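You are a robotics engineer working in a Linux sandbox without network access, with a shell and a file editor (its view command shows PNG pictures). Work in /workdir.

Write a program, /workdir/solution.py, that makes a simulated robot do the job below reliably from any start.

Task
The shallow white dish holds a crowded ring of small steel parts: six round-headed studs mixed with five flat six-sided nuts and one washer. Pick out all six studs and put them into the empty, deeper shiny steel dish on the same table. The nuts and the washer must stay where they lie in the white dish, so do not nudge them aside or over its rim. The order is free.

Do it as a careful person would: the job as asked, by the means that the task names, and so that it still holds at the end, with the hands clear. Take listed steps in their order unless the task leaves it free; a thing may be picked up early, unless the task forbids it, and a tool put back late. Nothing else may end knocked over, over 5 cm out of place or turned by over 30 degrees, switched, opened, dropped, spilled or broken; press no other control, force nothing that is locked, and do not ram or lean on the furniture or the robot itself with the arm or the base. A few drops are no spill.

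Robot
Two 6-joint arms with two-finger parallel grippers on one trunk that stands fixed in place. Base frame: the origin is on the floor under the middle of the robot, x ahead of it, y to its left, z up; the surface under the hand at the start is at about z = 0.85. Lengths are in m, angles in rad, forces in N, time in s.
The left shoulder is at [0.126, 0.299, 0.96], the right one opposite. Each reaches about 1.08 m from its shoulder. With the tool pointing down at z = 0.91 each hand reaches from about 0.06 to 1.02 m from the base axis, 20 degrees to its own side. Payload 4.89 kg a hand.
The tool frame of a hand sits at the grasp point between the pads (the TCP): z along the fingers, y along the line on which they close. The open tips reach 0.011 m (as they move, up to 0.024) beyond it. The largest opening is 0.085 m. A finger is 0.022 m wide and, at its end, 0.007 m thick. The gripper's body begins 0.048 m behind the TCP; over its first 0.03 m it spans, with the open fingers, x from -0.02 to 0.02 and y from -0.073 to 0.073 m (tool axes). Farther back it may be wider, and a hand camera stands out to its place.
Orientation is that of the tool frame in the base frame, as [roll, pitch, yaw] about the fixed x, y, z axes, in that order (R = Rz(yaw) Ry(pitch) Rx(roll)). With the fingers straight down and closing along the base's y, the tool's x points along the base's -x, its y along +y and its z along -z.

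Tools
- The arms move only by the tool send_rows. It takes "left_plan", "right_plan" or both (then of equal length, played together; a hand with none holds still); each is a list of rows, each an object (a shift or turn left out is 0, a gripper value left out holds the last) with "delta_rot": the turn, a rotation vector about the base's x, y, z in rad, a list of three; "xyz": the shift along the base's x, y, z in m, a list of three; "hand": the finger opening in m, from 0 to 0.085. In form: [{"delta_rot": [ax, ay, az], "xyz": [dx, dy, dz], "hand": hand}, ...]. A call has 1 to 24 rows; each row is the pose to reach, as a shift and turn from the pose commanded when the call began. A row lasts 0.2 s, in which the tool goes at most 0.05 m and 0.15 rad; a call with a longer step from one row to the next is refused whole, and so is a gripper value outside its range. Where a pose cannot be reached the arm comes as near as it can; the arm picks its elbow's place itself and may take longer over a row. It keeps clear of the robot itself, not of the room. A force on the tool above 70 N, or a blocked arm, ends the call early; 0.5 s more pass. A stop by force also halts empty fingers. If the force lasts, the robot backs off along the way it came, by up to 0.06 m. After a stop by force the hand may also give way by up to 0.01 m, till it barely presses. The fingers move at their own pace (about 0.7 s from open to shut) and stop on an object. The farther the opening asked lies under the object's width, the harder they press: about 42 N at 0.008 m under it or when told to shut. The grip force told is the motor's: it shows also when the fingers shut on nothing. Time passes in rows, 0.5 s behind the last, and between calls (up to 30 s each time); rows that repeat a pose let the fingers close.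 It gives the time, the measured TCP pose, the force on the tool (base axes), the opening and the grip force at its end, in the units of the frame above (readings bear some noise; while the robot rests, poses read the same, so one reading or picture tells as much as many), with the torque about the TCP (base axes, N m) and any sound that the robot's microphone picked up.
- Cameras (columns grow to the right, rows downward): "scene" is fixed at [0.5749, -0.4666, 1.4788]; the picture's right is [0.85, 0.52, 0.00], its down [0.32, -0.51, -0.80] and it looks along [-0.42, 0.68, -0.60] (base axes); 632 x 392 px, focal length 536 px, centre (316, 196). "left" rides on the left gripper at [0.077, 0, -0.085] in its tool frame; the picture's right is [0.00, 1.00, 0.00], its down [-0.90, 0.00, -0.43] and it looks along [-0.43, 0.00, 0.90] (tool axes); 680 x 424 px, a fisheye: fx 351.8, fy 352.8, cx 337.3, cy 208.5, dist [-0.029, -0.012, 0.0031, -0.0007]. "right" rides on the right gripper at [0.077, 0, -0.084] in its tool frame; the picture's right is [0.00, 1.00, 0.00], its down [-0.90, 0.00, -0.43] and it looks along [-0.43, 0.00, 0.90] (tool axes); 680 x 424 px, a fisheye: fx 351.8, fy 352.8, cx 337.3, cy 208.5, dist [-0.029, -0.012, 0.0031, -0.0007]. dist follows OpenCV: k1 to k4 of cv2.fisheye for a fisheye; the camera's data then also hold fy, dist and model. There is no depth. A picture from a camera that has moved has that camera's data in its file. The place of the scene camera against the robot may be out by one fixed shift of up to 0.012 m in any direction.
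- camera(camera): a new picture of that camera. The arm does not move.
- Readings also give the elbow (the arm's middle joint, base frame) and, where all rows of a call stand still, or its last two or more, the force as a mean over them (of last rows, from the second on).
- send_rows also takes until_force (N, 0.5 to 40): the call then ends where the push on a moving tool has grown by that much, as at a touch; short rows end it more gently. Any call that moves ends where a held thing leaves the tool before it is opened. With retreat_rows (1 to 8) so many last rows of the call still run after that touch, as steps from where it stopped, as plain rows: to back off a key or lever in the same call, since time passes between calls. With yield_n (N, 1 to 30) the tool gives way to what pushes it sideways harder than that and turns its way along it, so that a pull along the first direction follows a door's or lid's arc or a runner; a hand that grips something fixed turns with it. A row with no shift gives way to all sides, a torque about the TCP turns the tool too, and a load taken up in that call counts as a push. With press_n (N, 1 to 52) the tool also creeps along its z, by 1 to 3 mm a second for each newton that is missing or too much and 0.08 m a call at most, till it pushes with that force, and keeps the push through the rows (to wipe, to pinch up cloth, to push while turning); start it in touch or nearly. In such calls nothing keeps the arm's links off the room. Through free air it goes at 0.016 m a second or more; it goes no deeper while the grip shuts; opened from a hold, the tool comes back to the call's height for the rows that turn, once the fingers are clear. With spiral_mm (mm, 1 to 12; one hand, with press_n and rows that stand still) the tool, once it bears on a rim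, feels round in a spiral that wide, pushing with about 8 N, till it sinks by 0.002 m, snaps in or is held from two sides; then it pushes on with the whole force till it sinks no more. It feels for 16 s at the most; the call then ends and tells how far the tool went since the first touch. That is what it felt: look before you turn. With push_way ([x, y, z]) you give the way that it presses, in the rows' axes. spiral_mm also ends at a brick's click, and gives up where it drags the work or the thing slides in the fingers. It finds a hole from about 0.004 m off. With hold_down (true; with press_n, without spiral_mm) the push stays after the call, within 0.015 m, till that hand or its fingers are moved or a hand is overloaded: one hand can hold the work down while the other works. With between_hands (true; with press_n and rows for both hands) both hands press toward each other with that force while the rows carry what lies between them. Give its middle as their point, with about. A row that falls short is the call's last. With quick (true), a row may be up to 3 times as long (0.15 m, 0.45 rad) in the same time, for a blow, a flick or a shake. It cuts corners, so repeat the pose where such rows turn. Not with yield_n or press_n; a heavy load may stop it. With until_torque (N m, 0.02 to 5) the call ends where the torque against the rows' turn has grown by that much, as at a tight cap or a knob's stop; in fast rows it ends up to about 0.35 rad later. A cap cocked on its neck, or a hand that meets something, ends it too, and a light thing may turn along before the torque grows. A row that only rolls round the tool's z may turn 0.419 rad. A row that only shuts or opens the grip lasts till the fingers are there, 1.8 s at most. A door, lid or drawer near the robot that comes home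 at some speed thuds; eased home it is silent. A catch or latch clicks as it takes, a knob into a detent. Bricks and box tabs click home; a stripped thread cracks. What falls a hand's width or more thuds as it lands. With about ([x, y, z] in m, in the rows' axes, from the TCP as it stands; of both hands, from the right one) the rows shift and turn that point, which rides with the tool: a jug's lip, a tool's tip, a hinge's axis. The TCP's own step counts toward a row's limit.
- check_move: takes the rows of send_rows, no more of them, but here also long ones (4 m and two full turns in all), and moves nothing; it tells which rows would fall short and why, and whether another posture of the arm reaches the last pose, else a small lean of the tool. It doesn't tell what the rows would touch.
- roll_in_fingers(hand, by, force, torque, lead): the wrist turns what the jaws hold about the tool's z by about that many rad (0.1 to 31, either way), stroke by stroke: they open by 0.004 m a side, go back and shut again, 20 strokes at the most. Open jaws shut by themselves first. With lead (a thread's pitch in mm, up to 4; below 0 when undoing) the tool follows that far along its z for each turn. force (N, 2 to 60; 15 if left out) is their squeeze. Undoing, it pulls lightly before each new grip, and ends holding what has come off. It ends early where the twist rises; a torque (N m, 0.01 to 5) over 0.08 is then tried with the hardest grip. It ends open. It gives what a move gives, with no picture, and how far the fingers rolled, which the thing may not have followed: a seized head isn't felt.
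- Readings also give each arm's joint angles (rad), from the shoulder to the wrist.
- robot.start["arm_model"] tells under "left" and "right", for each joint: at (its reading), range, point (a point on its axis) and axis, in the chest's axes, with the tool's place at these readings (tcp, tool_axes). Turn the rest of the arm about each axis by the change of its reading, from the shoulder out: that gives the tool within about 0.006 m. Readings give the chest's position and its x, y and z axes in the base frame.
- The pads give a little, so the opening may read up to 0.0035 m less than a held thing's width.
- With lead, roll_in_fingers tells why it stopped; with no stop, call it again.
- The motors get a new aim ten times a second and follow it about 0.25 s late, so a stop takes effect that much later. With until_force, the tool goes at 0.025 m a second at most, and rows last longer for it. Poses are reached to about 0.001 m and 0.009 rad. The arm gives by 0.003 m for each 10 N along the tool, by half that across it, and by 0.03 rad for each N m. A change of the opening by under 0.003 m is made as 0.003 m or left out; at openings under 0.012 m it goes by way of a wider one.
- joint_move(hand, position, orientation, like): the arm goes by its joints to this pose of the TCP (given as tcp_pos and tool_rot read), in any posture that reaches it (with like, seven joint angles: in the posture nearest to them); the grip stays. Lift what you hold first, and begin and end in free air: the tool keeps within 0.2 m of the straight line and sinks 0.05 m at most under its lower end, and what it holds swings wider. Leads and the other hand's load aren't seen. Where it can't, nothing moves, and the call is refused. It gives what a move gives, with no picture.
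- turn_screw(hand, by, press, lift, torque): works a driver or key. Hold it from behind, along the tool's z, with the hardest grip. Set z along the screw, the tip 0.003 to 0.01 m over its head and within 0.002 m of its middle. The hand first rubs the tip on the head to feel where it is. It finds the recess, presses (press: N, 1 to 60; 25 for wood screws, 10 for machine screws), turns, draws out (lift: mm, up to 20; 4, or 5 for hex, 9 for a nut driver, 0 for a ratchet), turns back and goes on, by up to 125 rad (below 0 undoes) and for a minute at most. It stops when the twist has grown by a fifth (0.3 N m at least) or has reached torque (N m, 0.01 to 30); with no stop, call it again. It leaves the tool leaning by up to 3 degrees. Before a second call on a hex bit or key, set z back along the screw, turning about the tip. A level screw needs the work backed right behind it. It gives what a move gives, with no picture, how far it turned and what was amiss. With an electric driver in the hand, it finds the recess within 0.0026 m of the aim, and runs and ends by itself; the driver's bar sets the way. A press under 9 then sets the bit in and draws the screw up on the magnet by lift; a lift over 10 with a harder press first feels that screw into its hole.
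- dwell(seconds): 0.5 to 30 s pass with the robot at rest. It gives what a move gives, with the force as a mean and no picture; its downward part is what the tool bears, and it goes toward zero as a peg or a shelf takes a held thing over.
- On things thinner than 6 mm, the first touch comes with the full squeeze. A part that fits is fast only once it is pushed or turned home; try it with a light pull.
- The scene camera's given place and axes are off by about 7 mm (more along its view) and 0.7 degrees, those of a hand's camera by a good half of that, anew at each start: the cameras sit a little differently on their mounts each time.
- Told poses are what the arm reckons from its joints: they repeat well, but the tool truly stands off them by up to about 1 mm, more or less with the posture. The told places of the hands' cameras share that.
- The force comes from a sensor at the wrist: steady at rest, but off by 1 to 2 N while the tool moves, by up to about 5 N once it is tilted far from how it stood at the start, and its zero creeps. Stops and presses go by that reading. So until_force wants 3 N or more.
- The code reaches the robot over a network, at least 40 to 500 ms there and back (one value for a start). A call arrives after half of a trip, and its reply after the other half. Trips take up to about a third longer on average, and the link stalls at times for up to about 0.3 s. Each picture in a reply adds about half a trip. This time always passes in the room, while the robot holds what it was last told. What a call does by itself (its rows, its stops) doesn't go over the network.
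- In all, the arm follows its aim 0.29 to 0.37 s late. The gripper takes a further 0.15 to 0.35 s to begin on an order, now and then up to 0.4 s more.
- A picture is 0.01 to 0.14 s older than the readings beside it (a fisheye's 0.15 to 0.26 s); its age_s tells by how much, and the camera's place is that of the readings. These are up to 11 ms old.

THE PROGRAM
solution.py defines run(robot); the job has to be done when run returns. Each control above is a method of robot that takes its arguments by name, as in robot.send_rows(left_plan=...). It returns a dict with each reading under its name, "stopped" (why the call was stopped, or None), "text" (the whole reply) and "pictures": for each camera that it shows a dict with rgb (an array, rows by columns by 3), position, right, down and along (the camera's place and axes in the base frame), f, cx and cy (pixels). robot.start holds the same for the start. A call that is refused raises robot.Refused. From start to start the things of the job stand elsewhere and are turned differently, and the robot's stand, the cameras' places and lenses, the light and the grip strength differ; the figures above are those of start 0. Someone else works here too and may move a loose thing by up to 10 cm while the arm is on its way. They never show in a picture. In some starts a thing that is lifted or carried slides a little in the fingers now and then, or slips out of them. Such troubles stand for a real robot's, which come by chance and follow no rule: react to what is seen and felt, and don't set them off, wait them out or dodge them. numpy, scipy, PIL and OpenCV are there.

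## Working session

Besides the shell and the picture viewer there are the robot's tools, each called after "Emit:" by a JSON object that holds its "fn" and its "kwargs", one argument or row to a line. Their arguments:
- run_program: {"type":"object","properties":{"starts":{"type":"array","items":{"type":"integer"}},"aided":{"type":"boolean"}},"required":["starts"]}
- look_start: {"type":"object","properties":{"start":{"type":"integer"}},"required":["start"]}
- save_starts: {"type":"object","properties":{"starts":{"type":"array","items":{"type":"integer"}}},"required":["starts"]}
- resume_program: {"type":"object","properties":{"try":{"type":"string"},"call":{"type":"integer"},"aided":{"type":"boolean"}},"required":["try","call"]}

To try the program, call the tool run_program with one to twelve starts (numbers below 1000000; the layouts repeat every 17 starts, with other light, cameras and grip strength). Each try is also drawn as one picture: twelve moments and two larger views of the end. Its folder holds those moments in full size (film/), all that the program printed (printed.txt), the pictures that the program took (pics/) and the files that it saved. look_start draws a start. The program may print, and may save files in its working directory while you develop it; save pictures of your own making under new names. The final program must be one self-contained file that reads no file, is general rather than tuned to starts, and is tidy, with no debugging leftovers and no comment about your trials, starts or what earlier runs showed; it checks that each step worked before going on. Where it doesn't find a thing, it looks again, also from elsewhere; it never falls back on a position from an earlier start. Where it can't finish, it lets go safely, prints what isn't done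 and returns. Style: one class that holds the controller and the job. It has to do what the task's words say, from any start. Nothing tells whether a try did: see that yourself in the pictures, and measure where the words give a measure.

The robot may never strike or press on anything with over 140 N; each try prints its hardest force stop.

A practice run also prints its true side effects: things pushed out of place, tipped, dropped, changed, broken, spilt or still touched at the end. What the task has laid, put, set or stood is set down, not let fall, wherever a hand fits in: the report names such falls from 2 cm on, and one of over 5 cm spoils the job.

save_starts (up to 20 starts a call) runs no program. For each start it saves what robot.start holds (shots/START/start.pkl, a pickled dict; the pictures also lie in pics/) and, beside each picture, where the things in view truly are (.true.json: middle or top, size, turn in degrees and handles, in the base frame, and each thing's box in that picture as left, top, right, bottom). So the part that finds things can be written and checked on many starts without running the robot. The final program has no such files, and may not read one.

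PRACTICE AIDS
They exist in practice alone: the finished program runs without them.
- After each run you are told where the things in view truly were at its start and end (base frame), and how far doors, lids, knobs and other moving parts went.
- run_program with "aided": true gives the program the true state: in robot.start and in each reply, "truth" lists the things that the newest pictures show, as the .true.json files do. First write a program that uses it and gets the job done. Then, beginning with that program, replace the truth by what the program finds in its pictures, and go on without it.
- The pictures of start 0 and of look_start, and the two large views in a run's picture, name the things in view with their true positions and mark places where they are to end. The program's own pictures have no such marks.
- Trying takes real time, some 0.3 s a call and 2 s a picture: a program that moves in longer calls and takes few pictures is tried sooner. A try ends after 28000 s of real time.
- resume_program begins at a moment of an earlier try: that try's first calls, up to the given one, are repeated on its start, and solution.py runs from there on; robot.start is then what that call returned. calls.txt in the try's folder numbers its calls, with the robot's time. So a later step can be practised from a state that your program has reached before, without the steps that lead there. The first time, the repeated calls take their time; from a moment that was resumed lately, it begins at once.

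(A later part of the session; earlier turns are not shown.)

Emit:
{"fn": "run_program", "kwargs": {
  "starts": [0,1,2,3,4,5],
  "aided": true
}}

```text
start 0: the program ran to its end; ended at 143 s after 118 calls; force stops 0; side effects: none; picture: runs/004_start0/film.png
truly, at the start (base frame, m): steel stud middle [0.33, 0.29, 0.864], turned -90.0 degrees; stud dish middle [0.337, 0.028, 0.871], turned -81.0 degrees; steel stud middle [0.38, 0.319, 0.864], turned -90.0 degrees; steel stud middle [0.38, 0.377, 0.864], turned -90.0 degrees; spare stud middle [0.33, 0.406, 0.864], turned -90.0 degrees; spare stud middle [0.28, 0.377, 0.864], turned -90.0 degrees; spare stud middle [0.28, 0.319, 0.864], turned -90.0 degrees; nut middle [0.359, 0.298, 0.858], turned -90.0 degrees; nut middle [0.388, 0.348, 0.858], turned -90.0 degrees; nut middle [0.359, 0.398, 0.858], turned -90.0 degrees; nut middle [0.301, 0.398, 0.858], turned -90.0 degrees; nut middle [0.272, 0.348, 0.858], turned -90.0 degrees; washer middle [0.301, 0.298, 0.855], turned -90.0 degrees; bezel ring middle [0.722, 0.312, 0.961], turned -90.0 degrees; round part middle [0.466, 0.741, 0.884], turned -160.0 degrees; weighing dish middle [0.33, 0.348, 0.861], turned -90.0 degrees
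truly, at the end (base frame, m): steel stud middle [0.361, 0.011, 0.874], turned -48.0 degrees; stud dish middle [0.337, 0.028, 0.871], turned -81.0 degrees; steel stud middle [0.361, 0.045, 0.874], turned -144.0 degrees; steel stud middle [0.337, 0.011, 0.874], turned -32.0 degrees; spare stud middle [0.336, 0.045, 0.874], turned -90.0 degrees; spare stud middle [0.312, 0.011, 0.874], turned -149.0 degrees; spare stud middle [0.311, 0.045, 0.874], turned -30.0 degrees; nut middle [0.359, 0.298, 0.858], turned -90.0 degrees; nut middle [0.388, 0.348, 0.858], turned -90.0 degrees; nut middle [0.359, 0.398, 0.858], turned -90.0 degrees; nut middle [0.301, 0.398, 0.858], turned -90.0 degrees; nut middle [0.272, 0.348, 0.858], turned -90.0 degrees; washer middle [0.301, 0.298, 0.855], turned -90.0 degrees; weighing dish middle [0.33, 0.348, 0.861], turned -90.0 degrees; first chain link middle [0.724, -0.015, 0.933], turned to 1.5 degrees (shut -4.0, open 46.0); fourth chain link middle [0.724, 0.051, 0.897], turned to 45.6 degrees (shut -4.0, open 46.0)
truly, parts that move: gauge button slides from 0 (shut) to 4 (open) mm: -0 at the start, -0 to -0 on the way, -0 at the end; second chain link turns from -4 (shut) to 46 (open) degrees: -1.7 at the start, -1.7 to -1.7 on the way, -1.7 at the end; third chain link turns from -4 (shut) to 46 (open) degrees: 44.4 at the start, 44.4 to 44.4 on the way, 44.4 at the end; first chain link turns from -4 (shut) to 46 (open) degrees: 1.5 at the start, 1.5 to 1.5 on the way, 1.5 at the end; sixth chain link turns from -4 (shut) to 46 (open) degrees: 44.5 at the start, 44.5 to 44.5 on the way, 44.5 at the end; fifth chain link turns from -4 (shut) to 46 (open) degrees: 45.6 at the start, 45.6 to 45.6 on the way, 45.6 at the end; fourth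 chain link turns from -4 (shut) to 46 (open) degrees: 45.6 at the start, 45.6 to 45.6 on the way, 45.6 at the end
, -0.8]
go [0.312 0.045 0.895] err [0.0002 0.0002 0.0001] [-0.004  0.003 -0.006] 130.8 0.0136 [0.6, -0.3, -0.3]
  ! ["stopped in row 1 (left hand): the force on the tool changed by as much as was asked; the commanded pose now lies on the row's line, as far along as the tool got"]
go [0.312 0.045 0.872] err [0.     0.     0.0193] [-0.002  0.005 -0.006] 131.9 0.0136 [0.1, -0.3, 1.4]
grip 0.024 0.0235 0.1 [0.2, -0.5, 0.2] 133.2
go [0.312 0.045 0.95 ] err [ 0.0003 -0.0002 -0.0004] [ 0.    -0.007  0.004] 134.5 0.0235 [0.1, -0.2, -0.5]
  placed [([0.311, 0.045, 0.874], 0)]
go [0.35  0.348 1.   ] err [-0.0002  0.0001 -0.0008] [-0.004 -0.003  0.004] 137.2 0.0275 [0.1, -0.7, -0.6]
go [0.3509 0.0423 0.98  ] err [-0.     -0.0004 -0.0007] [ 0.003 -0.     0.002] 139.8 0.0851 [0.5, 0.0, -0.3]
go [0.3509 0.0137 0.98  ] err [ 0.0003 -0.0006  0.    ] [-0.003  0.003  0.005] 143.3 0.0851 [0.2, 0.1, -0.1]
..........................................................................................................................................................................................................................................................................................................................................................................................................................................................................................................................................................................................................................................................................................................................................................................................................................................................................................................................................................................................................................................................................................................................................................................................................................................................................................................................................................................................................................................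......................................................................................................................................................................................................................

start 1: the program ran to its end; ended at 152 s after 102 calls; force stops 0; side effects: none; picture: runs/004_start1/film.png
truly, at the start (base frame, m): steel stud middle [0.463, 0.042, 0.864], turned -90.0 degrees; stud dish middle [0.445, -0.266, 0.871], turned 8.0 degrees; steel stud middle [0.513, 0.071, 0.864], turned -90.0 degrees; steel stud middle [0.513, 0.129, 0.864], turned -90.0 degrees; spare stud middle [0.463, 0.158, 0.864], turned -90.0 degrees; spare stud middle [0.413, 0.129, 0.864], turned -90.0 degrees; spare stud middle [0.413, 0.071, 0.864], turned -90.0 degrees; nut middle [0.492, 0.05, 0.858], turned -90.0 degrees; nut middle [0.521, 0.1, 0.858], turned -90.0 degrees; nut middle [0.492, 0.15, 0.858], turned -90.0 degrees; nut middle [0.434, 0.15, 0.858], turned -90.0 degrees; nut middle [0.405, 0.1, 0.858], turned -90.0 degrees; washer middle [0.434, 0.05, 0.855], turned -90.0 degrees; bezel ring middle [0.772, 0.262, 0.961], turned -90.0 degrees; first chain link middle [0.774, -0.065, 0.933], turned to 1.5 degrees (shut -4.0, open 46.0); second chain link middle [0.774, -0.035, 0.933], turned to -1.7 degrees (shut -4.0, open 46.0)
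truly, at the end (base frame, m): steel stud middle [0.435, 0.131, 0.864], turned 137.0 degrees; stud dish middle [0.445, -0.266, 0.871], turned 8.0 degrees; steel stud middle [0.469, -0.283, 0.874], turned -149.0 degrees; steel stud middle [0.47, -0.249, 0.874], turned -32.0 degrees; spare stud middle [0.445, -0.283, 0.874], turned -90.0 degrees; spare stud middle [0.444, -0.244, 0.874], turned -144.0 degrees; spare stud middle [0.42, -0.283, 0.874], turned -31.0 degrees; nut middle [0.494, 0.048, 0.858], turned -90.0 degrees; nut middle [0.523, 0.098, 0.858], turned -90.0 degrees; nut middle [0.495, 0.148, 0.858], turned -90.0 degrees; nut middle [0.436, 0.148, 0.858], turned -91.0 degrees; nut middle [0.408, 0.098, 0.858], turned -90.0 degrees; washer middle [0.436, 0.048, 0.855], turned -90.0 degrees; last chain link middle [0.774, -0.245, 0.861], turned to -0.0 degrees (shut -4.0, open 46.0); twelfth chain link middle [0.774, -0.215, 0.861], turned to -0.0 degrees (shut -4.0, open 46.0); eleventh chain link middle [0.774, -0.185, 0.861], turned to -0.0 degrees (shut -4.0, open 46.0)
truly, parts that move: first chain link turns from -4 (shut) to 46 (open) degrees: 1.5 at the start, 1.5 to 1.5 on the way, 1.5 at the end; second chain link turns from -4 (shut) to 46 (open) degrees: -1.7 at the start, -1.7 to -1.7 on the way, -1.7 at the end; third chain link turns from -4 (shut) to 46 (open) degrees: 44.4 at the start, 44.4 to 44.4 on the way, 44.4 at the end; fourth chain link turns from -4 (shut) to 46 (open) degrees: 45.6 at the start, 45.6 to 45.6 on the way, 45.6 at the end; fifth chain link turns from -4 (shut) to 46 (open) degrees: 45.6 at the start, 45.6 to 45.6 on the way, 45.6 at the end; last chain link turns from -4 (shut) to 46 (open) degrees: -0 at the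 start, -0 to -0 on the way, -0 at the end; twelfth chain link turns from -4 (shut) to 46 (open) degrees: -0 at the start, -0 to -0 on the way, -0 at the end; eleventh chain link turns from -4 (shut) to 46 (open) degrees: -0 at the start, -0 to -0 on the way, -0 at the end
  0.895] err [-0.0001 -0.0003 -0.0002] [-0.     0.003  0.006] 135.6 0.0132 [-1.0, -0.4, -0.5]
  ! ["stopped in row 1 (right hand): the force on the tool changed by as much as was asked; the commanded pose now lies on the row's line, as far along as the tool got"]
go [ 0.42  -0.283  0.872] err [-0.0001 -0.0002  0.0191] [-0.     0.003  0.006] 137.1 0.0132 [-0.1, 0.1, 0.8]
grip 0.024 0.024 0.1 [-0.4, -0.1, -0.3] 138.6
go [ 0.42  -0.283  0.95 ] err [0.0002 0.0001 0.0006] [ 0.    -0.    -0.004] 140.1 0.024 [-0.8, -0.3, -0.9]
  placed [([0.42, -0.283, 0.874], 0)]
go [0.4853 0.098  1.    ] err [-0.0002  0.0003 -0.0001] [-0.002  0.002 -0.004] 143.7 0.0281 [-0.4, -0.3, -0.6]
go [ 0.4589 -0.2517  0.98  ] err [-0.0001  0.0001  0.0003] [-0.003 -0.003 -0.004] 147.0 0.0848 [-0.2, 0.3, -0.4]
go [ 0.4589 -0.2803  0.98  ] err [-0.0001 -0.0004  0.    ] [-0.002  0.002 -0.005] 151.0 0.0848 [0.2, 0.6, 0.3]
...........................................................................................................................................................................................................................................................................................................................................................................................................................................................................................................................................................................................................................................................................................................................................................................................................................................................................................................................................................................................................................................................................................................................................................................................................................................................................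.....................................................................................................................................................................................................................................................................................................................................................................................

start 2: the program ran to its end; ended at 173 s after 114 calls; force stops 0; side effects: none; picture: runs/004_start2/film.png
truly, at the start (base frame, m): steel stud middle [0.416, -0.008, 0.864], turned -90.0 degrees; stud dish middle [0.447, -0.496, 0.871], turned -121.0 degrees; steel stud middle [0.466, 0.021, 0.864], turned -90.0 degrees; steel stud middle [0.466, 0.079, 0.864], turned -90.0 degrees; spare stud middle [0.416, 0.108, 0.864], turned -90.0 degrees; spare stud middle [0.366, 0.079, 0.864], turned -90.0 degrees; spare stud middle [0.366, 0.021, 0.864], turned -90.0 degrees; nut middle [0.445, 0.0, 0.858], turned -90.0 degrees; nut middle [0.474, 0.05, 0.858], turned -90.0 degrees; nut middle [0.445, 0.1, 0.858], turned -90.0 degrees; nut middle [0.387, 0.1, 0.858], turned -90.0 degrees; nut middle [0.358, 0.05, 0.858], turned -90.0 degrees; washer middle [0.387, 0.0, 0.855], turned -90.0 degrees; bezel ring middle [0.772, 0.212, 0.961], turned -90.0 degrees; weighing dish middle [0.416, 0.05, 0.861], turned -90.0 degrees; first chain link middle [0.774, -0.115, 0.933], turned to 1.5 degrees (shut -4.0, open 46.0)
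truly, at the end (base frame, m): steel stud middle [0.472, -0.513, 0.874], turned -90.0 degrees; stud dish middle [0.447, -0.496, 0.871], turned -121.0 degrees; steel stud middle [0.472, -0.479, 0.874], turned -149.0 degrees; steel stud middle [0.447, -0.513, 0.874], turned -31.0 degrees; spare stud middle [0.447, -0.479, 0.874], turned -90.0 degrees; spare stud middle [0.422, -0.513, 0.874], turned -149.0 degrees; spare stud middle [0.422, -0.479, 0.874], turned -32.0 degrees; nut middle [0.445, 0.0, 0.858], turned -90.0 degrees; nut middle [0.474, 0.05, 0.858], turned -90.0 degrees; nut middle [0.445, 0.1, 0.858], turned -90.0 degrees; nut middle [0.387, 0.1, 0.858], turned -90.0 degrees; nut middle [0.358, 0.05, 0.858], turned -90.0 degrees; washer middle [0.387, 0.0, 0.855], turned -90.0 degrees; last chain link middle [0.774, -0.295, 0.861], turned to -0.0 degrees (shut -4.0, open 46.0); twelfth chain link middle [0.774, -0.265, 0.861], turned to -0.0 degrees (shut -4.0, open 46.0); eleventh chain link middle [0.774, -0.235, 0.861], turned to -0.0 degrees (shut -4.0, open 46.0)
truly, parts that move: first chain link turns from -4 (shut) to 46 (open) degrees: 1.5 at the start, 1.5 to 1.5 on the way, 1.5 at the end; last chain link turns from -4 (shut) to 46 (open) degrees: -0 at the start, -0 to -0 on the way, -0 at the end; twelfth chain link turns from -4 (shut) to 46 (open) degrees: -0 at the start, -0 to -0 on the way, -0 at the end; second chain link turns from -4 (shut) to 46 (open) degrees: -1.7 at the start, -1.7 to -1.7 on the way, -1.7 at the end; third chain link turns from -4 (shut) to 46 (open) degrees: 44.4 at the start, 44.4 to 44.4 on the way, 44.4 at the end; fourth chain link turns from -4 (shut) to 46 (open) degrees: 45.6 at the start, 45.6 to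 45.6 on the way, 45.6 at the end; sixth chain link turns from -4 (shut) to 46 (open) degrees: 44.5 at the start, 44.5 to 44.5 on the way, 44.5 at the end; eleventh chain link turns from -4 (shut) to 46 (open) degrees: -0 at the start, -0 to -0 on the way, -0 at the end

go [ 0.422 -0.479  0.895] err [-0.0002  0.0002 -0.0005] [ 0.001 -0.005 -0.006] 156.2 0.0132 [0.3, 0.5, 0.3]
  ! ["stopped in row 1 (right hand): the force on the tool changed by as much as was asked; the commanded pose now lies on the row's line, as far along as the tool got"]
go [ 0.422 -0.479  0.872] err [0.0004 0.0002 0.02  ] [ 0.001 -0.005 -0.006] 157.5 0.0132 [-0.5, 0.7, 1.9]
grip 0.024 0.024 0.0 [-0.4, 0.2, 1.2] 158.8
go [ 0.422 -0.479  0.95 ] err [-0.0001  0.0002 -0.0003] [0.    0.002 0.006] 160.2 0.024 [-0.2, 0.0, 0.7]
  placed [([0.422, -0.479, 0.874], 0)]
go [0.436 0.05  1.   ] err [-0.0003  0.0003 -0.0004] [-0.002  0.002  0.006] 164.5 0.028 [-0.1, 0.4, 0.0]
go [ 0.4609 -0.4817  0.98  ] err [-0.0007 -0.0002 -0.0006] [-0.     0.003  0.003] 168.7 0.0852 [-0.4, 0.4, 0.1]
go [ 0.4609 -0.5103  0.98  ] err [ 0.0002  0.     -0.0002] [0.003 0.001 0.002] 172.5 0.0852 [-0.6, 0.4, 0.8]
..............................................................................................................................................................................................................................................................................................................................................................................................................................................................................................................................................................................................................................................................................................................................................................................................................................................................................................................................................................................................................................................................................................................................................................................................................................................................................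..................................................................................................................................................................................................................................................................................................................................................................................

start 3: the program ran to its end; ended at 136 s after 102 calls; force stops 0; side effects: none; picture: runs/004_start3/film.png
truly, at the start (base frame, m): steel stud middle [0.38, -0.142, 0.864], turned -90.0 degrees; stud dish middle [0.37, -0.454, 0.871], turned -6.0 degrees; steel stud middle [0.43, -0.113, 0.864], turned -90.0 degrees; steel stud middle [0.43, -0.055, 0.864], turned -90.0 degrees; spare stud middle [0.38, -0.026, 0.864], turned -90.0 degrees; spare stud middle [0.33, -0.055, 0.864], turned -90.0 degrees; spare stud middle [0.33, -0.113, 0.864], turned -90.0 degrees; nut middle [0.409, -0.134, 0.858], turned -90.0 degrees; nut middle [0.438, -0.084, 0.858], turned -90.0 degrees; nut middle [0.409, -0.034, 0.858], turned -90.0 degrees; nut middle [0.351, -0.034, 0.858], turned -90.0 degrees; nut middle [0.322, -0.084, 0.858], turned -90.0 degrees; washer middle [0.351, -0.134, 0.855], turned -90.0 degrees; weighing dish middle [0.38, -0.084, 0.861], turned -90.0 degrees; second chain link middle [0.774, -0.035, 0.933], turned to -1.7 degrees (shut -4.0, open 46.0); first chain link middle [0.774, -0.065, 0.933], turned to 1.5 degrees (shut -4.0, open 46.0)
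truly, at the end (base frame, m): steel stud middle [0.395, -0.471, 0.874], turned -90.0 degrees; stud dish middle [0.37, -0.454, 0.871], turned -6.0 degrees; steel stud middle [0.395, -0.438, 0.874], turned -138.0 degrees; steel stud middle [0.369, -0.471, 0.874], turned -31.0 degrees; spare stud middle [0.397, -0.089, 0.86], turned -140.0 degrees; spare stud middle [0.37, -0.437, 0.874], turned -149.0 degrees; spare stud middle [0.344, -0.472, 0.874], turned -32.0 degrees; nut middle [0.409, -0.134, 0.858], turned -90.0 degrees; nut middle [0.438, -0.084, 0.858], turned -90.0 degrees; nut middle [0.409, -0.034, 0.858], turned -90.0 degrees; nut middle [0.351, -0.034, 0.858], turned -90.0 degrees; nut middle [0.322, -0.084, 0.858], turned -90.0 degrees; washer middle [0.351, -0.134, 0.855], turned -90.0 degrees; left stake button middle [0.614, -0.74, 0.915], slid to -0.0 (shut 0.0, open 0.004); weighing dish middle [0.38, -0.084, 0.861], turned -90.0 degrees
truly, parts that move: second chain link turns from -4 (shut) to 46 (open) degrees: -1.7 at the start, -1.7 to -1.7 on the way, -1.7 at the end; first chain link turns from -4 (shut) to 46 (open) degrees: 1.5 at the start, 1.5 to 1.5 on the way, 1.5 at the end; gauge button slides from 0 (shut) to 4 (open) mm: -0 at the start, -0 to -0 on the way, -0 at the end; left stake button slides from 0 (shut) to 4 (open) mm: -0 at the start, -0 to -0 on the way, -0 at the end; clamp switch turns from 0 (shut) to 60 (open) degrees: 0 at the start, 0 to 0 on the way, 0 at the end; tenth chain link turns from -4 (shut) to 46 (open) degrees: 0 at the start, 0 to 0 on the way, 0 at the end; ninth chain link turns from -4 (shut) to 46 (open) degrees: 0 at the start, 0 to 0 on the way, 0 at the end; read button slides from 0 (shut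) to 4 (open) mm: -0 at the start, -0 to -0 on the way, -0 at the end
 0.345 -0.471  0.895] err [ 0.0004 -0.0005 -0.0006] [ 0.004 -0.002 -0.002] 122.3 0.0132 [0.0, -0.2, 0.4]
  ! ["stopped in row 1 (right hand): the force on the tool changed by as much as was asked; the commanded pose now lies on the row's line, as far along as the tool got"]
go [ 0.345 -0.471  0.872] err [ 0.0006 -0.0008  0.0199] [ 0.004 -0.002 -0.002] 123.5 0.0132 [0.3, 0.2, 0.8]
grip 0.024 0.024 0.0 [0.3, 0.3, 0.0] 124.9
go [ 0.345 -0.471  0.95 ] err [-0.0005  0.0005 -0.0003] [-0.004  0.002 -0.002] 126.3 0.024 [0.4, -0.2, 0.1]
  placed [([0.344, -0.472, 0.874], 0)]
go [ 0.4   -0.084  1.   ] err [-0.0008  0.     -0.0005] [-0.004  0.004 -0.002] 129.5 0.028 [0.2, 0.2, 0.0]
go [ 0.3839 -0.4397  0.98  ] err [-0.0005 -0.0001 -0.0003] [ 0.001  0.001 -0.002] 132.5 0.0853 [0.1, 0.5, 0.0]
go [ 0.3839 -0.4683  0.98  ] err [-0.     -0.0004 -0.0003] [0.005 0.    0.002] 136.1 0.0853 [0.4, 0.6, 0.4]
.......................................................................................................................................................................................................................................................................................................................................................................................................................................................................................................................................................................................................................................................................................................................................................................................................................................................................................................................................................................................................................................................................................................................................................................................................................................................................................................................................................................................................................................................................................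.........................................................................................................................................................................

start 4: the program ran to its end; ended at 136 s after 102 calls; force stops 0; side effects: none; picture: runs/004_start4/film.png
truly, at the start (base frame, m): steel stud middle [0.38, 0.189, 0.864], turned -90.0 degrees; stud dish middle [0.342, 0.04, 0.871], turned -73.0 degrees; steel stud middle [0.43, 0.218, 0.864], turned -90.0 degrees; steel stud middle [0.43, 0.276, 0.864], turned -90.0 degrees; spare stud middle [0.38, 0.305, 0.864], turned -90.0 degrees; spare stud middle [0.33, 0.276, 0.864], turned -90.0 degrees; spare stud middle [0.33, 0.218, 0.864], turned -90.0 degrees; nut middle [0.409, 0.197, 0.858], turned -90.0 degrees; nut middle [0.438, 0.247, 0.858], turned -90.0 degrees; nut middle [0.409, 0.297, 0.858], turned -90.0 degrees; nut middle [0.351, 0.297, 0.858], turned -90.0 degrees; nut middle [0.322, 0.247, 0.858], turned -90.0 degrees; washer middle [0.351, 0.197, 0.855], turned -90.0 degrees; round part middle [0.349, 0.691, 0.884], turned -150.0 degrees; weighing dish middle [0.38, 0.247, 0.861], turned -90.0 degrees; round part middle [0.516, 0.691, 0.884], turned -160.0 degrees
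truly, at the end (base frame, m): steel stud middle [0.367, 0.023, 0.874], turned -90.0 degrees; stud dish middle [0.342, 0.04, 0.871], turned -73.0 degrees; steel stud middle [0.367, 0.057, 0.874], turned -149.0 degrees; steel stud middle [0.381, 0.232, 0.86], turned -54.0 degrees; spare stud middle [0.342, 0.023, 0.874], turned -90.0 degrees; spare stud middle [0.342, 0.057, 0.874], turned -149.0 degrees; spare stud middle [0.318, 0.023, 0.874], turned -31.0 degrees; nut middle [0.409, 0.197, 0.858], turned -90.0 degrees; nut middle [0.438, 0.247, 0.858], turned -90.0 degrees; nut middle [0.409, 0.297, 0.858], turned -90.0 degrees; nut middle [0.351, 0.297, 0.858], turned -90.0 degrees; nut middle [0.322, 0.247, 0.858], turned -90.0 degrees; washer middle [0.351, 0.197, 0.855], turned -90.0 degrees; weighing dish middle [0.38, 0.247, 0.861], turned -90.0 degrees; third chain link middle [0.774, -0.009, 0.923], turned to 44.4 degrees (shut -4.0, open 46.0); second chain link middle [0.774, -0.035, 0.933], turned to -1.7 degrees (shut -4.0, open 46.0)
truly, parts that move: fourth chain link turns from -4 (shut) to 46 (open) degrees: 45.6 at the start, 45.6 to 45.6 on the way, 45.6 at the end; third chain link turns from -4 (shut) to 46 (open) degrees: 44.4 at the start, 44.4 to 44.4 on the way, 44.4 at the end; fifth chain link turns from -4 (shut) to 46 (open) degrees: 45.6 at the start, 45.6 to 45.6 on the way, 45.6 at the end; second chain link turns from -4 (shut) to 46 (open) degrees: -1.7 at the start, -1.7 to -1.7 on the way, -1.7 at the end
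1, 0.3]
go [0.317 0.023 0.895] err [0.0002 0.0002 0.0003] [-0.005  0.002 -0.004] 122.2 0.0132 [0.2, -0.5, 0.4]
  ! ["stopped in row 1 (left hand): the force on the tool changed by as much as was asked; the commanded pose now lies on the row's line, as far along as the tool got"]
go [0.317 0.023 0.872] err [-0.0001  0.0003  0.0204] [-0.004  0.002 -0.004] 123.5 0.0132 [0.7, -0.3, 1.5]
grip 0.024 0.0241 0.2 [0.7, -0.4, 0.7] 124.9
go [0.317 0.023 0.95 ] err [ 0.      0.0003 -0.0002] [ 0.006 -0.001  0.006] 126.3 0.0241 [0.8, -0.5, -0.5]
  placed [([0.318, 0.023, 0.874], 0)]
go [0.4   0.247 1.   ] err [-0.0004  0.0002 -0.0001] [0.004 0.    0.006] 129.1 0.028 [-0.2, -0.3, -0.3]
go [0.3559 0.0543 0.98  ] err [-0.0008  0.0003 -0.0003] [ 0.001 -0.002  0.003] 131.6 0.0851 [0.0, 0.0, -0.5]
go [0.3559 0.0257 0.98  ] err [-0.0003  0.0003 -0.0001] [ 0.003 -0.003  0.002] 135.3 0.0851 [-0.2, -0.4, 0.0]
.............................................................................................................................................................................................................................................................................................................................................................................................................................................................................................................................................................................................................................................................................................................................................................................................................................................................................................................................................................................................................................................................................................................................................................................................................................................................................................................................................................................................................................................................................................................................................................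...................................................................................................

start 5: the program ran to its end; ended at 121 s after 102 calls; force stops 0; side effects: none; picture: runs/004_start5/film.png
truly, at the start (base frame, m): steel stud middle [0.38, 0.207, 0.864], turned -90.0 degrees; stud dish middle [0.445, -0.069, 0.871], turned -83.0 degrees; steel stud middle [0.43, 0.236, 0.864], turned -90.0 degrees; steel stud middle [0.43, 0.294, 0.864], turned -90.0 degrees; spare stud middle [0.38, 0.323, 0.864], turned -90.0 degrees; spare stud middle [0.33, 0.294, 0.864], turned -90.0 degrees; spare stud middle [0.33, 0.236, 0.864], turned -90.0 degrees; nut middle [0.409, 0.215, 0.858], turned -90.0 degrees; nut middle [0.438, 0.265, 0.858], turned -90.0 degrees; nut middle [0.409, 0.315, 0.858], turned -90.0 degrees; nut middle [0.351, 0.315, 0.858], turned -90.0 degrees; nut middle [0.322, 0.265, 0.858], turned -90.0 degrees; washer middle [0.351, 0.215, 0.855], turned -90.0 degrees; weighing dish middle [0.38, 0.265, 0.861], turned -90.0 degrees; round part middle [0.349, 0.741, 0.884], turned -150.0 degrees; round part middle [0.516, 0.741, 0.884], turned -160.0 degrees
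truly, at the end (base frame, m): steel stud middle [0.47, -0.086, 0.874], turned -90.0 degrees; stud dish middle [0.445, -0.069, 0.871], turned -83.0 degrees; steel stud middle [0.47, -0.052, 0.874], turned -148.0 degrees; steel stud middle [0.361, 0.248, 0.86], turned -67.0 degrees; spare stud middle [0.446, -0.086, 0.874], turned -62.0 degrees; spare stud middle [0.445, -0.052, 0.874], turned -146.0 degrees; spare stud middle [0.42, -0.086, 0.874], turned -32.0 degrees; nut middle [0.409, 0.215, 0.858], turned -90.0 degrees; nut middle [0.438, 0.265, 0.858], turned -90.0 degrees; nut middle [0.409, 0.315, 0.858], turned -90.0 degrees; nut middle [0.351, 0.315, 0.858], turned -90.0 degrees; nut middle [0.322, 0.265, 0.858], turned -90.0 degrees; washer middle [0.351, 0.215, 0.855], turned -90.0 degrees; second chain link middle [0.774, 0.015, 0.933], turned to -1.7 degrees (shut -4.0, open 46.0); eighth chain link middle [0.774, -0.045, 0.861], turned to 0.0 degrees (shut -4.0, open 46.0); eleventh chain link middle [0.774, -0.135, 0.861], turned to -0.0 degrees (shut -4.0, open 46.0)
truly, parts that move: gauge button slides from 0 (shut) to 4 (open) mm: -0 at the start, -0 to -0 on the way, -0 at the end; third chain link turns from -4 (shut) to 46 (open) degrees: 44.4 at the start, 44.4 to 44.4 on the way, 44.4 at the end; fourth chain link turns from -4 (shut) to 46 (open) degrees: 45.6 at the start, 45.6 to 45.6 on the way, 45.6 at the end; first chain link turns from -4 (shut) to 46 (open) degrees: 1.5 at the start, 1.5 to 1.5 on the way, 1.5 at the end; second chain link turns from -4 (shut) to 46 (open) degrees: -1.7 at the start, -1.7 to -1.7 on the way, -1.7 at the end; ninth chain link turns from -4 (shut) to 46 (open) degrees: 0 at the start, 0 to 0 on the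 way, 0 at the end; tenth chain link turns from -4 (shut) to 46 (open) degrees: 0 at the start, 0 to 0 on the way, 0 at the end; eighth chain link turns from -4 (shut) to 46 (open) degrees: 0 at the start, 0 to 0 on the way, 0 at the end
, -0.1]
go [ 0.42  -0.086  0.895] err [0.     0.0003 0.0003] [-0.    -0.007 -0.006] 108.7 0.0136 [0.1, -0.1, 1.6]
  ! ["stopped in row 1 (left hand): the force on the tool changed by as much as was asked; the commanded pose now lies on the row's line, as far along as the tool got"]
go [ 0.42  -0.086  0.872] err [-0.0001  0.0003  0.0232] [ 0.001 -0.005 -0.006] 109.7 0.0136 [0.1, 0.7, 1.3]
grip 0.024 0.0239 0.1 [-0.1, 0.6, 0.4] 110.9
go [ 0.42  -0.086  0.95 ] err [0.     0.0001 0.0001] [0.002 0.003 0.004] 112.2 0.0239 [0.2, 0.6, -0.5]
  placed [([0.42, -0.086, 0.874], 0)]
go [0.4   0.265 1.   ] err [-0.0001 -0.0007  0.0001] [-0.     0.001  0.004] 114.9 0.028 [0.1, 0.1, 0.1]
go [ 0.4589 -0.0547  0.98  ] err [-0.0001 -0.0001 -0.0002] [0.    0.007 0.002] 117.6 0.0853 [-0.2, 0.4, -0.1]
go [ 0.4589 -0.0833  0.98  ] err [ 0.0004  0.0001 -0.0002] [0.002 0.001 0.002] 121.0 0.0853 [0.0, 0.6, 0.0]
...............................................................................................................................................................................................................................................................................................................................................................................................................................................................................................................................................................................................................................................................................................................................................................................................................................................................................................................................................................................................................................................................................................................................................................................................................................................................................................................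.................................................................................................................................................................................................................................................................................................................................................
```

```bash
cd /workdir; for i in 0 1 2 3 4 5; do echo "== $i"; grep -nE -B1 "MOVED|^  ! " runs/004_start$i/printed.txt | grep -vE "force on the tool changed|0.895\]|^--" | cut -c1-230; grep held runs/004_start$i/printed.txt | tr '\n' ' ' | sed 's/held//g'; echo; grep -E "0.872\]" runs/004_start$i/printed.txt | sed 's/.*err//' | cut -d']' -f1 | awk '{printf "%s ", $NF}'; echo; done
```

```text
== 0
10-go [0.33  0.29  0.915] err [-0.0006 -0.0006  0.0003] [ 0.001 -0.    -0.002] 26.6 0.0275 [0.1, 0.3, -0.1]
11:  MOVED steel stud [0.322 0.342 0.864] 0 by 0.053 t 26.6 tcp [0.3294 0.2894 0.9153]
   [([0.322, 0.342, 0.922], 0)]    [([0.38, 0.319, 0.921], 0)]    [([0.38, 0.377, 0.921], 1)]    [([0.33, 0.406, 0.922], 0)]    [([0.28, 0.377, 0.921], 0)]    [([0.279, 0.319, 0.921], 0)] 
0.0194 0.021 0.0194 0.0192 0.0189 0.0193 
== 1
10-go [0.463 0.042 0.915] err [-0.0005 -0.0002  0.0004] [-0.001 -0.003 -0.004] 28.9 0.0281 [0.3, 0.1, -0.2]
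11:  MOVED steel stud [0.435 0.119 0.86 ] 79 by 0.079 t 28.9 tcp [0.4625 0.0418 0.9154]
55-go [0.413 0.129 0.915] err [ 0.0003  0.0002 -0.0007] [-0.004 -0.002 -0.002] 101.6 0.0284 [-0.6, -0.4, -0.3]
56:  ! []
58-grip 0.0 0.014 23.9 [-2.5, 0.8, 7.6] 104.9
59:  MOVED steel stud [0.435 0.131 0.864] 180 by 0.01 t 104.9 tcp [0.4124 0.1294 0.8844]
60:  MOVED spare stud [0.415 0.069 0.864] 0 by 0.003 t 104.9 tcp [0.4124 0.1294 0.8844]
61:  MOVED nut [0.494 0.048 0.858] 0 by 0.003 t 104.9 tcp [0.4124 0.1294 0.8844]
62:  MOVED nut [0.523 0.098 0.858] 0 by 0.003 t 104.9 tcp [0.4124 0.1294 0.8844]
63:  MOVED nut [0.495 0.148 0.858] 0 by 0.004 t 104.9 tcp [0.4124 0.1294 0.8844]
64:  MOVED nut [0.436 0.148 0.858] 0 by 0.003 t 104.9 tcp [0.4124 0.1294 0.8844]
65:  MOVED nut [0.408 0.098 0.858] 0 by 0.004 t 104.9 tcp [0.4124 0.1294 0.8844]
66:  MOVED washer [0.436 0.048 0.855] 0 by 0.003 t 104.9 tcp [0.4124 0.1294 0.8844]
67:  MOVED weighing dish [0.465 0.098 0.861] 0 by 0.003 t 104.9 tcp [0.4124 0.1294 0.8844]
68:  ! []
   [([0.513, 0.071, 0.922], 0)]    [([0.513, 0.129, 0.922], 0)]    [([0.463, 0.159, 0.922], 0)]    [([0.408, 0.129, 0.913], 18)]    [([0.415, 0.069, 0.922], 1)] 
0.0197 0.0196 0.0201 0.0229 0.0191 
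== 2
   [([0.416, -0.008, 0.922], 0)]    [([0.466, 0.021, 0.922], 0)]    [([0.466, 0.079, 0.922], 1)]    [([0.416, 0.108, 0.922], 0)]    [([0.366, 0.079, 0.922], 0)]    [([0.366, 0.021, 0.922], 0)] 
0.0202 0.0198 0.0203 0.02 0.0201 0.02 
== 3
52-go [ 0.38  -0.026  0.915] err [-0.0002 -0.0004 -0.0002] [ 0.002  0.005 -0.006] 87.8 0.028 [0.3, -0.2, 0.3]
53:  MOVED spare stud [ 0.397 -0.089  0.86 ] 79 by 0.065 t 87.8 tcp [ 0.3798 -0.0264  0.9148]
   [([0.38, -0.142, 0.922], 0)]    [([0.43, -0.113, 0.922], 0)]    [([0.43, -0.055, 0.922], 0)]    [([0.33, -0.055, 0.922], 0)]    [([0.33, -0.113, 0.922], 0)] 
0.0197 0.0198 0.0201 0.02 0.0199 
== 4
38-go [0.43  0.276 0.915] err [ 0.0004  0.0005 -0.0003] [-0.001  0.006  0.005] 67.7 0.028 [0.5, -0.2, 0.1]
39:  MOVED steel stud [0.381 0.232 0.86 ] 79 by 0.066 t 67.7 tcp [0.4304 0.2765 0.9147]
   [([0.38, 0.19, 0.922], 1)]    [([0.429, 0.218, 0.922], 1)]    [([0.38, 0.306, 0.922], 0)]    [([0.329, 0.276, 0.922], 0)]    [([0.33, 0.218, 0.921], 0)] 
0.0201 0.02 0.0197 0.0199 0.0204 
== 5
38-go [0.43  0.294 0.915] err [ 0.0003  0.0003 -0.0005] [-0.006  0.006 -0.003] 60.1 0.028 [0.0, 0.2, 0.2]
39:  MOVED steel stud [0.369 0.255 0.86 ] 78 by 0.073 t 60.1 tcp [0.4303 0.2943 0.9145]
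40:  MOVED steel stud [0.362 0.25  0.86 ] 78 by 0.009 t 60.1 tcp [0.4303 0.2943 0.9145]
41-go [0.4   0.265 1.   ] err [ 0.0004 -0.0002 -0.0001] [-0.006 -0.004 -0.005] 62.6 0.028 [0.5, 0.5, -0.3]
42:  MOVED steel stud [0.357 0.247 0.86 ] 79 by 0.006 t 62.6 tcp [0.4004 0.2648 0.9999]
73-grip 0.0 0.0136 35.9 [-0.6, -0.3, 10.8] 102.5
74:  MOVED steel stud [0.355 0.246 0.864] 112 by 0.005 t 102.5 tcp [0.3308 0.2362 0.8855]
75-go [0.33  0.236 0.94 ] err [-0.0006  0.0002 -0.0006] [-0.005 -0.002 -0.002] 103.8 0.0136 [-0.2, 0.4, -0.4]
76:  MOVED steel stud [0.361 0.248 0.86 ] 79 by 0.007 t 103.8 tcp [0.3294 0.2362 0.9394]
   [([0.38, 0.207, 0.922], 0)]    [([0.429, 0.236, 0.921], 0)]    [([0.38, 0.323, 0.921], 0)]    [([0.329, 0.294, 0.922], 0)]    [([0.329, 0.236, 0.918], 1)] 
0.0196 0.0202 0.0191 0.0202 0.0232 
```

```bash
cd /workdir; cat > tmp/lib.py <<'E'
import pickle,cv2,numpy as np,glob
def load(d):
    L=pickle.load(open(f'/workdir/runs/{d}/log.pkl','rb'))
    for e in L: e['pic']['rgb']=cv2.imdecode(e['pic']['rgb'],1)
    return L
def proj(p,X):
    X=np.asarray(X,float); A=np.array([p['right'],p['down'],p['along']]); c=(X-p['position'])@A.T
    if p.get('model')=='fisheye':
        r=np.hypot(c[...,0],c[...,1]); th=np.arctan2(r,c[...,2]); k=p['dist']; t2=th*th
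        s=th*(1+t2*(k[0]+t2*(k[1]+t2*(k[2]+t2*k[3]))))/np.maximum(r,1e-9)
    else: s=1/c[...,2]
    return np.stack([p['cx']+p['f']*c[...,0]*s,p['cy']+p.get('fy',p['f'])*c[...,1]*s],-1)
def crop(p,X,half=40,z=4):
    u=proj(p,X); im=cv2.getRectSubPix(np.ascontiguousarray(p['rgb'][:,:,::-1]),(2*half,2*half),(float(u[0]),float(u[1])))
    return cv2.resize(im,None,fx=z,fy=z,interpolation=cv2.INTER_CUBIC)
def sheet(ims,n,fn='/workdir/tmp/z.png'):
    ims=list(ims)
    while len(ims)%n: ims.append(np.zeros_like(ims[0]))
    cv2.imwrite(fn,np.vstack([np.hstack(ims[k:k+n]) for k in range(0,len(ims),n)]))
E
cd tmp; python3 - <<'E'
from lib import *
ims=[]
for i in (1,3,4,5):
    L=load(f'004_start{i}'); n=0
    for e in L:
        ly=[t for t in e['truth'] if t['name'].endswith(' stud') and t['tilt']>30 and t['centre'][2]<0.87]
        if ly and e['tag'] in('pre','over','held') and n<5:
            ims.append(crop(e['pic'],ly[0]['centre'],32,4)); n+=1
            if n==1: print(ly[0])
    if i==1:
        e=[e for e in L if e['tag']=='over'][-1]; t=[t for t in e['truth'] if t['name'].endswith(' stud') and t['tilt']>30][0]; ims.append(crop(e['pic'],t['centre'],32,4))
    else:
        e=[e for e in L if e['tag']=='held'][0]; t=[t for t in e['truth'] if t['centre'][2]>0.9 and t['name'].endswith(' stud')][0]; ims.append(crop(e['pic'],t['centre'],32,4))
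sheet(ims,6)
ims=[]
for i in (0,3,5):
    L=load(f'004_start{i}')
    ims+=[[e for e in L if e['tag']=='steel'][-1]['pic']['rgb'][:,100:580,::-1]]+[[e for e in L if e['tag']=='put'][-1]['pic']['rgb'][:,100:580,::-1]]+[L[-1]['pic']['rgb'][:,100:580,::-1]]
sheet(ims,3,'/workdir/tmp/z2.png')
E
```

```text
{'name': 'steel stud', 'centre': [0.435, 0.119, 0.86], 'size': [0.014, 0.013, 0.02], 'yaw': -133.0, 'tilt': 79, 'foot_top_z': [0.849, 0.87]}
{'name': 'spare stud', 'centre': [0.397, -0.089, 0.86], 'size': [0.014, 0.013, 0.02], 'yaw': -140.0, 'tilt': 79, 'foot_top_z': [0.849, 0.87]}
{'name': 'steel stud', 'centre': [0.381, 0.232, 0.86], 'size': [0.014, 0.013, 0.02], 'yaw': -54.0, 'tilt': 79, 'foot_top_z': [0.848, 0.871]}
{'name': 'steel stud', 'centre': [0.362, 0.25, 0.86], 'size': [0.014, 0.013, 0.02], 'yaw': -64.0, 'tilt': 78, 'foot_top_z': [0.848, 0.871]}
```

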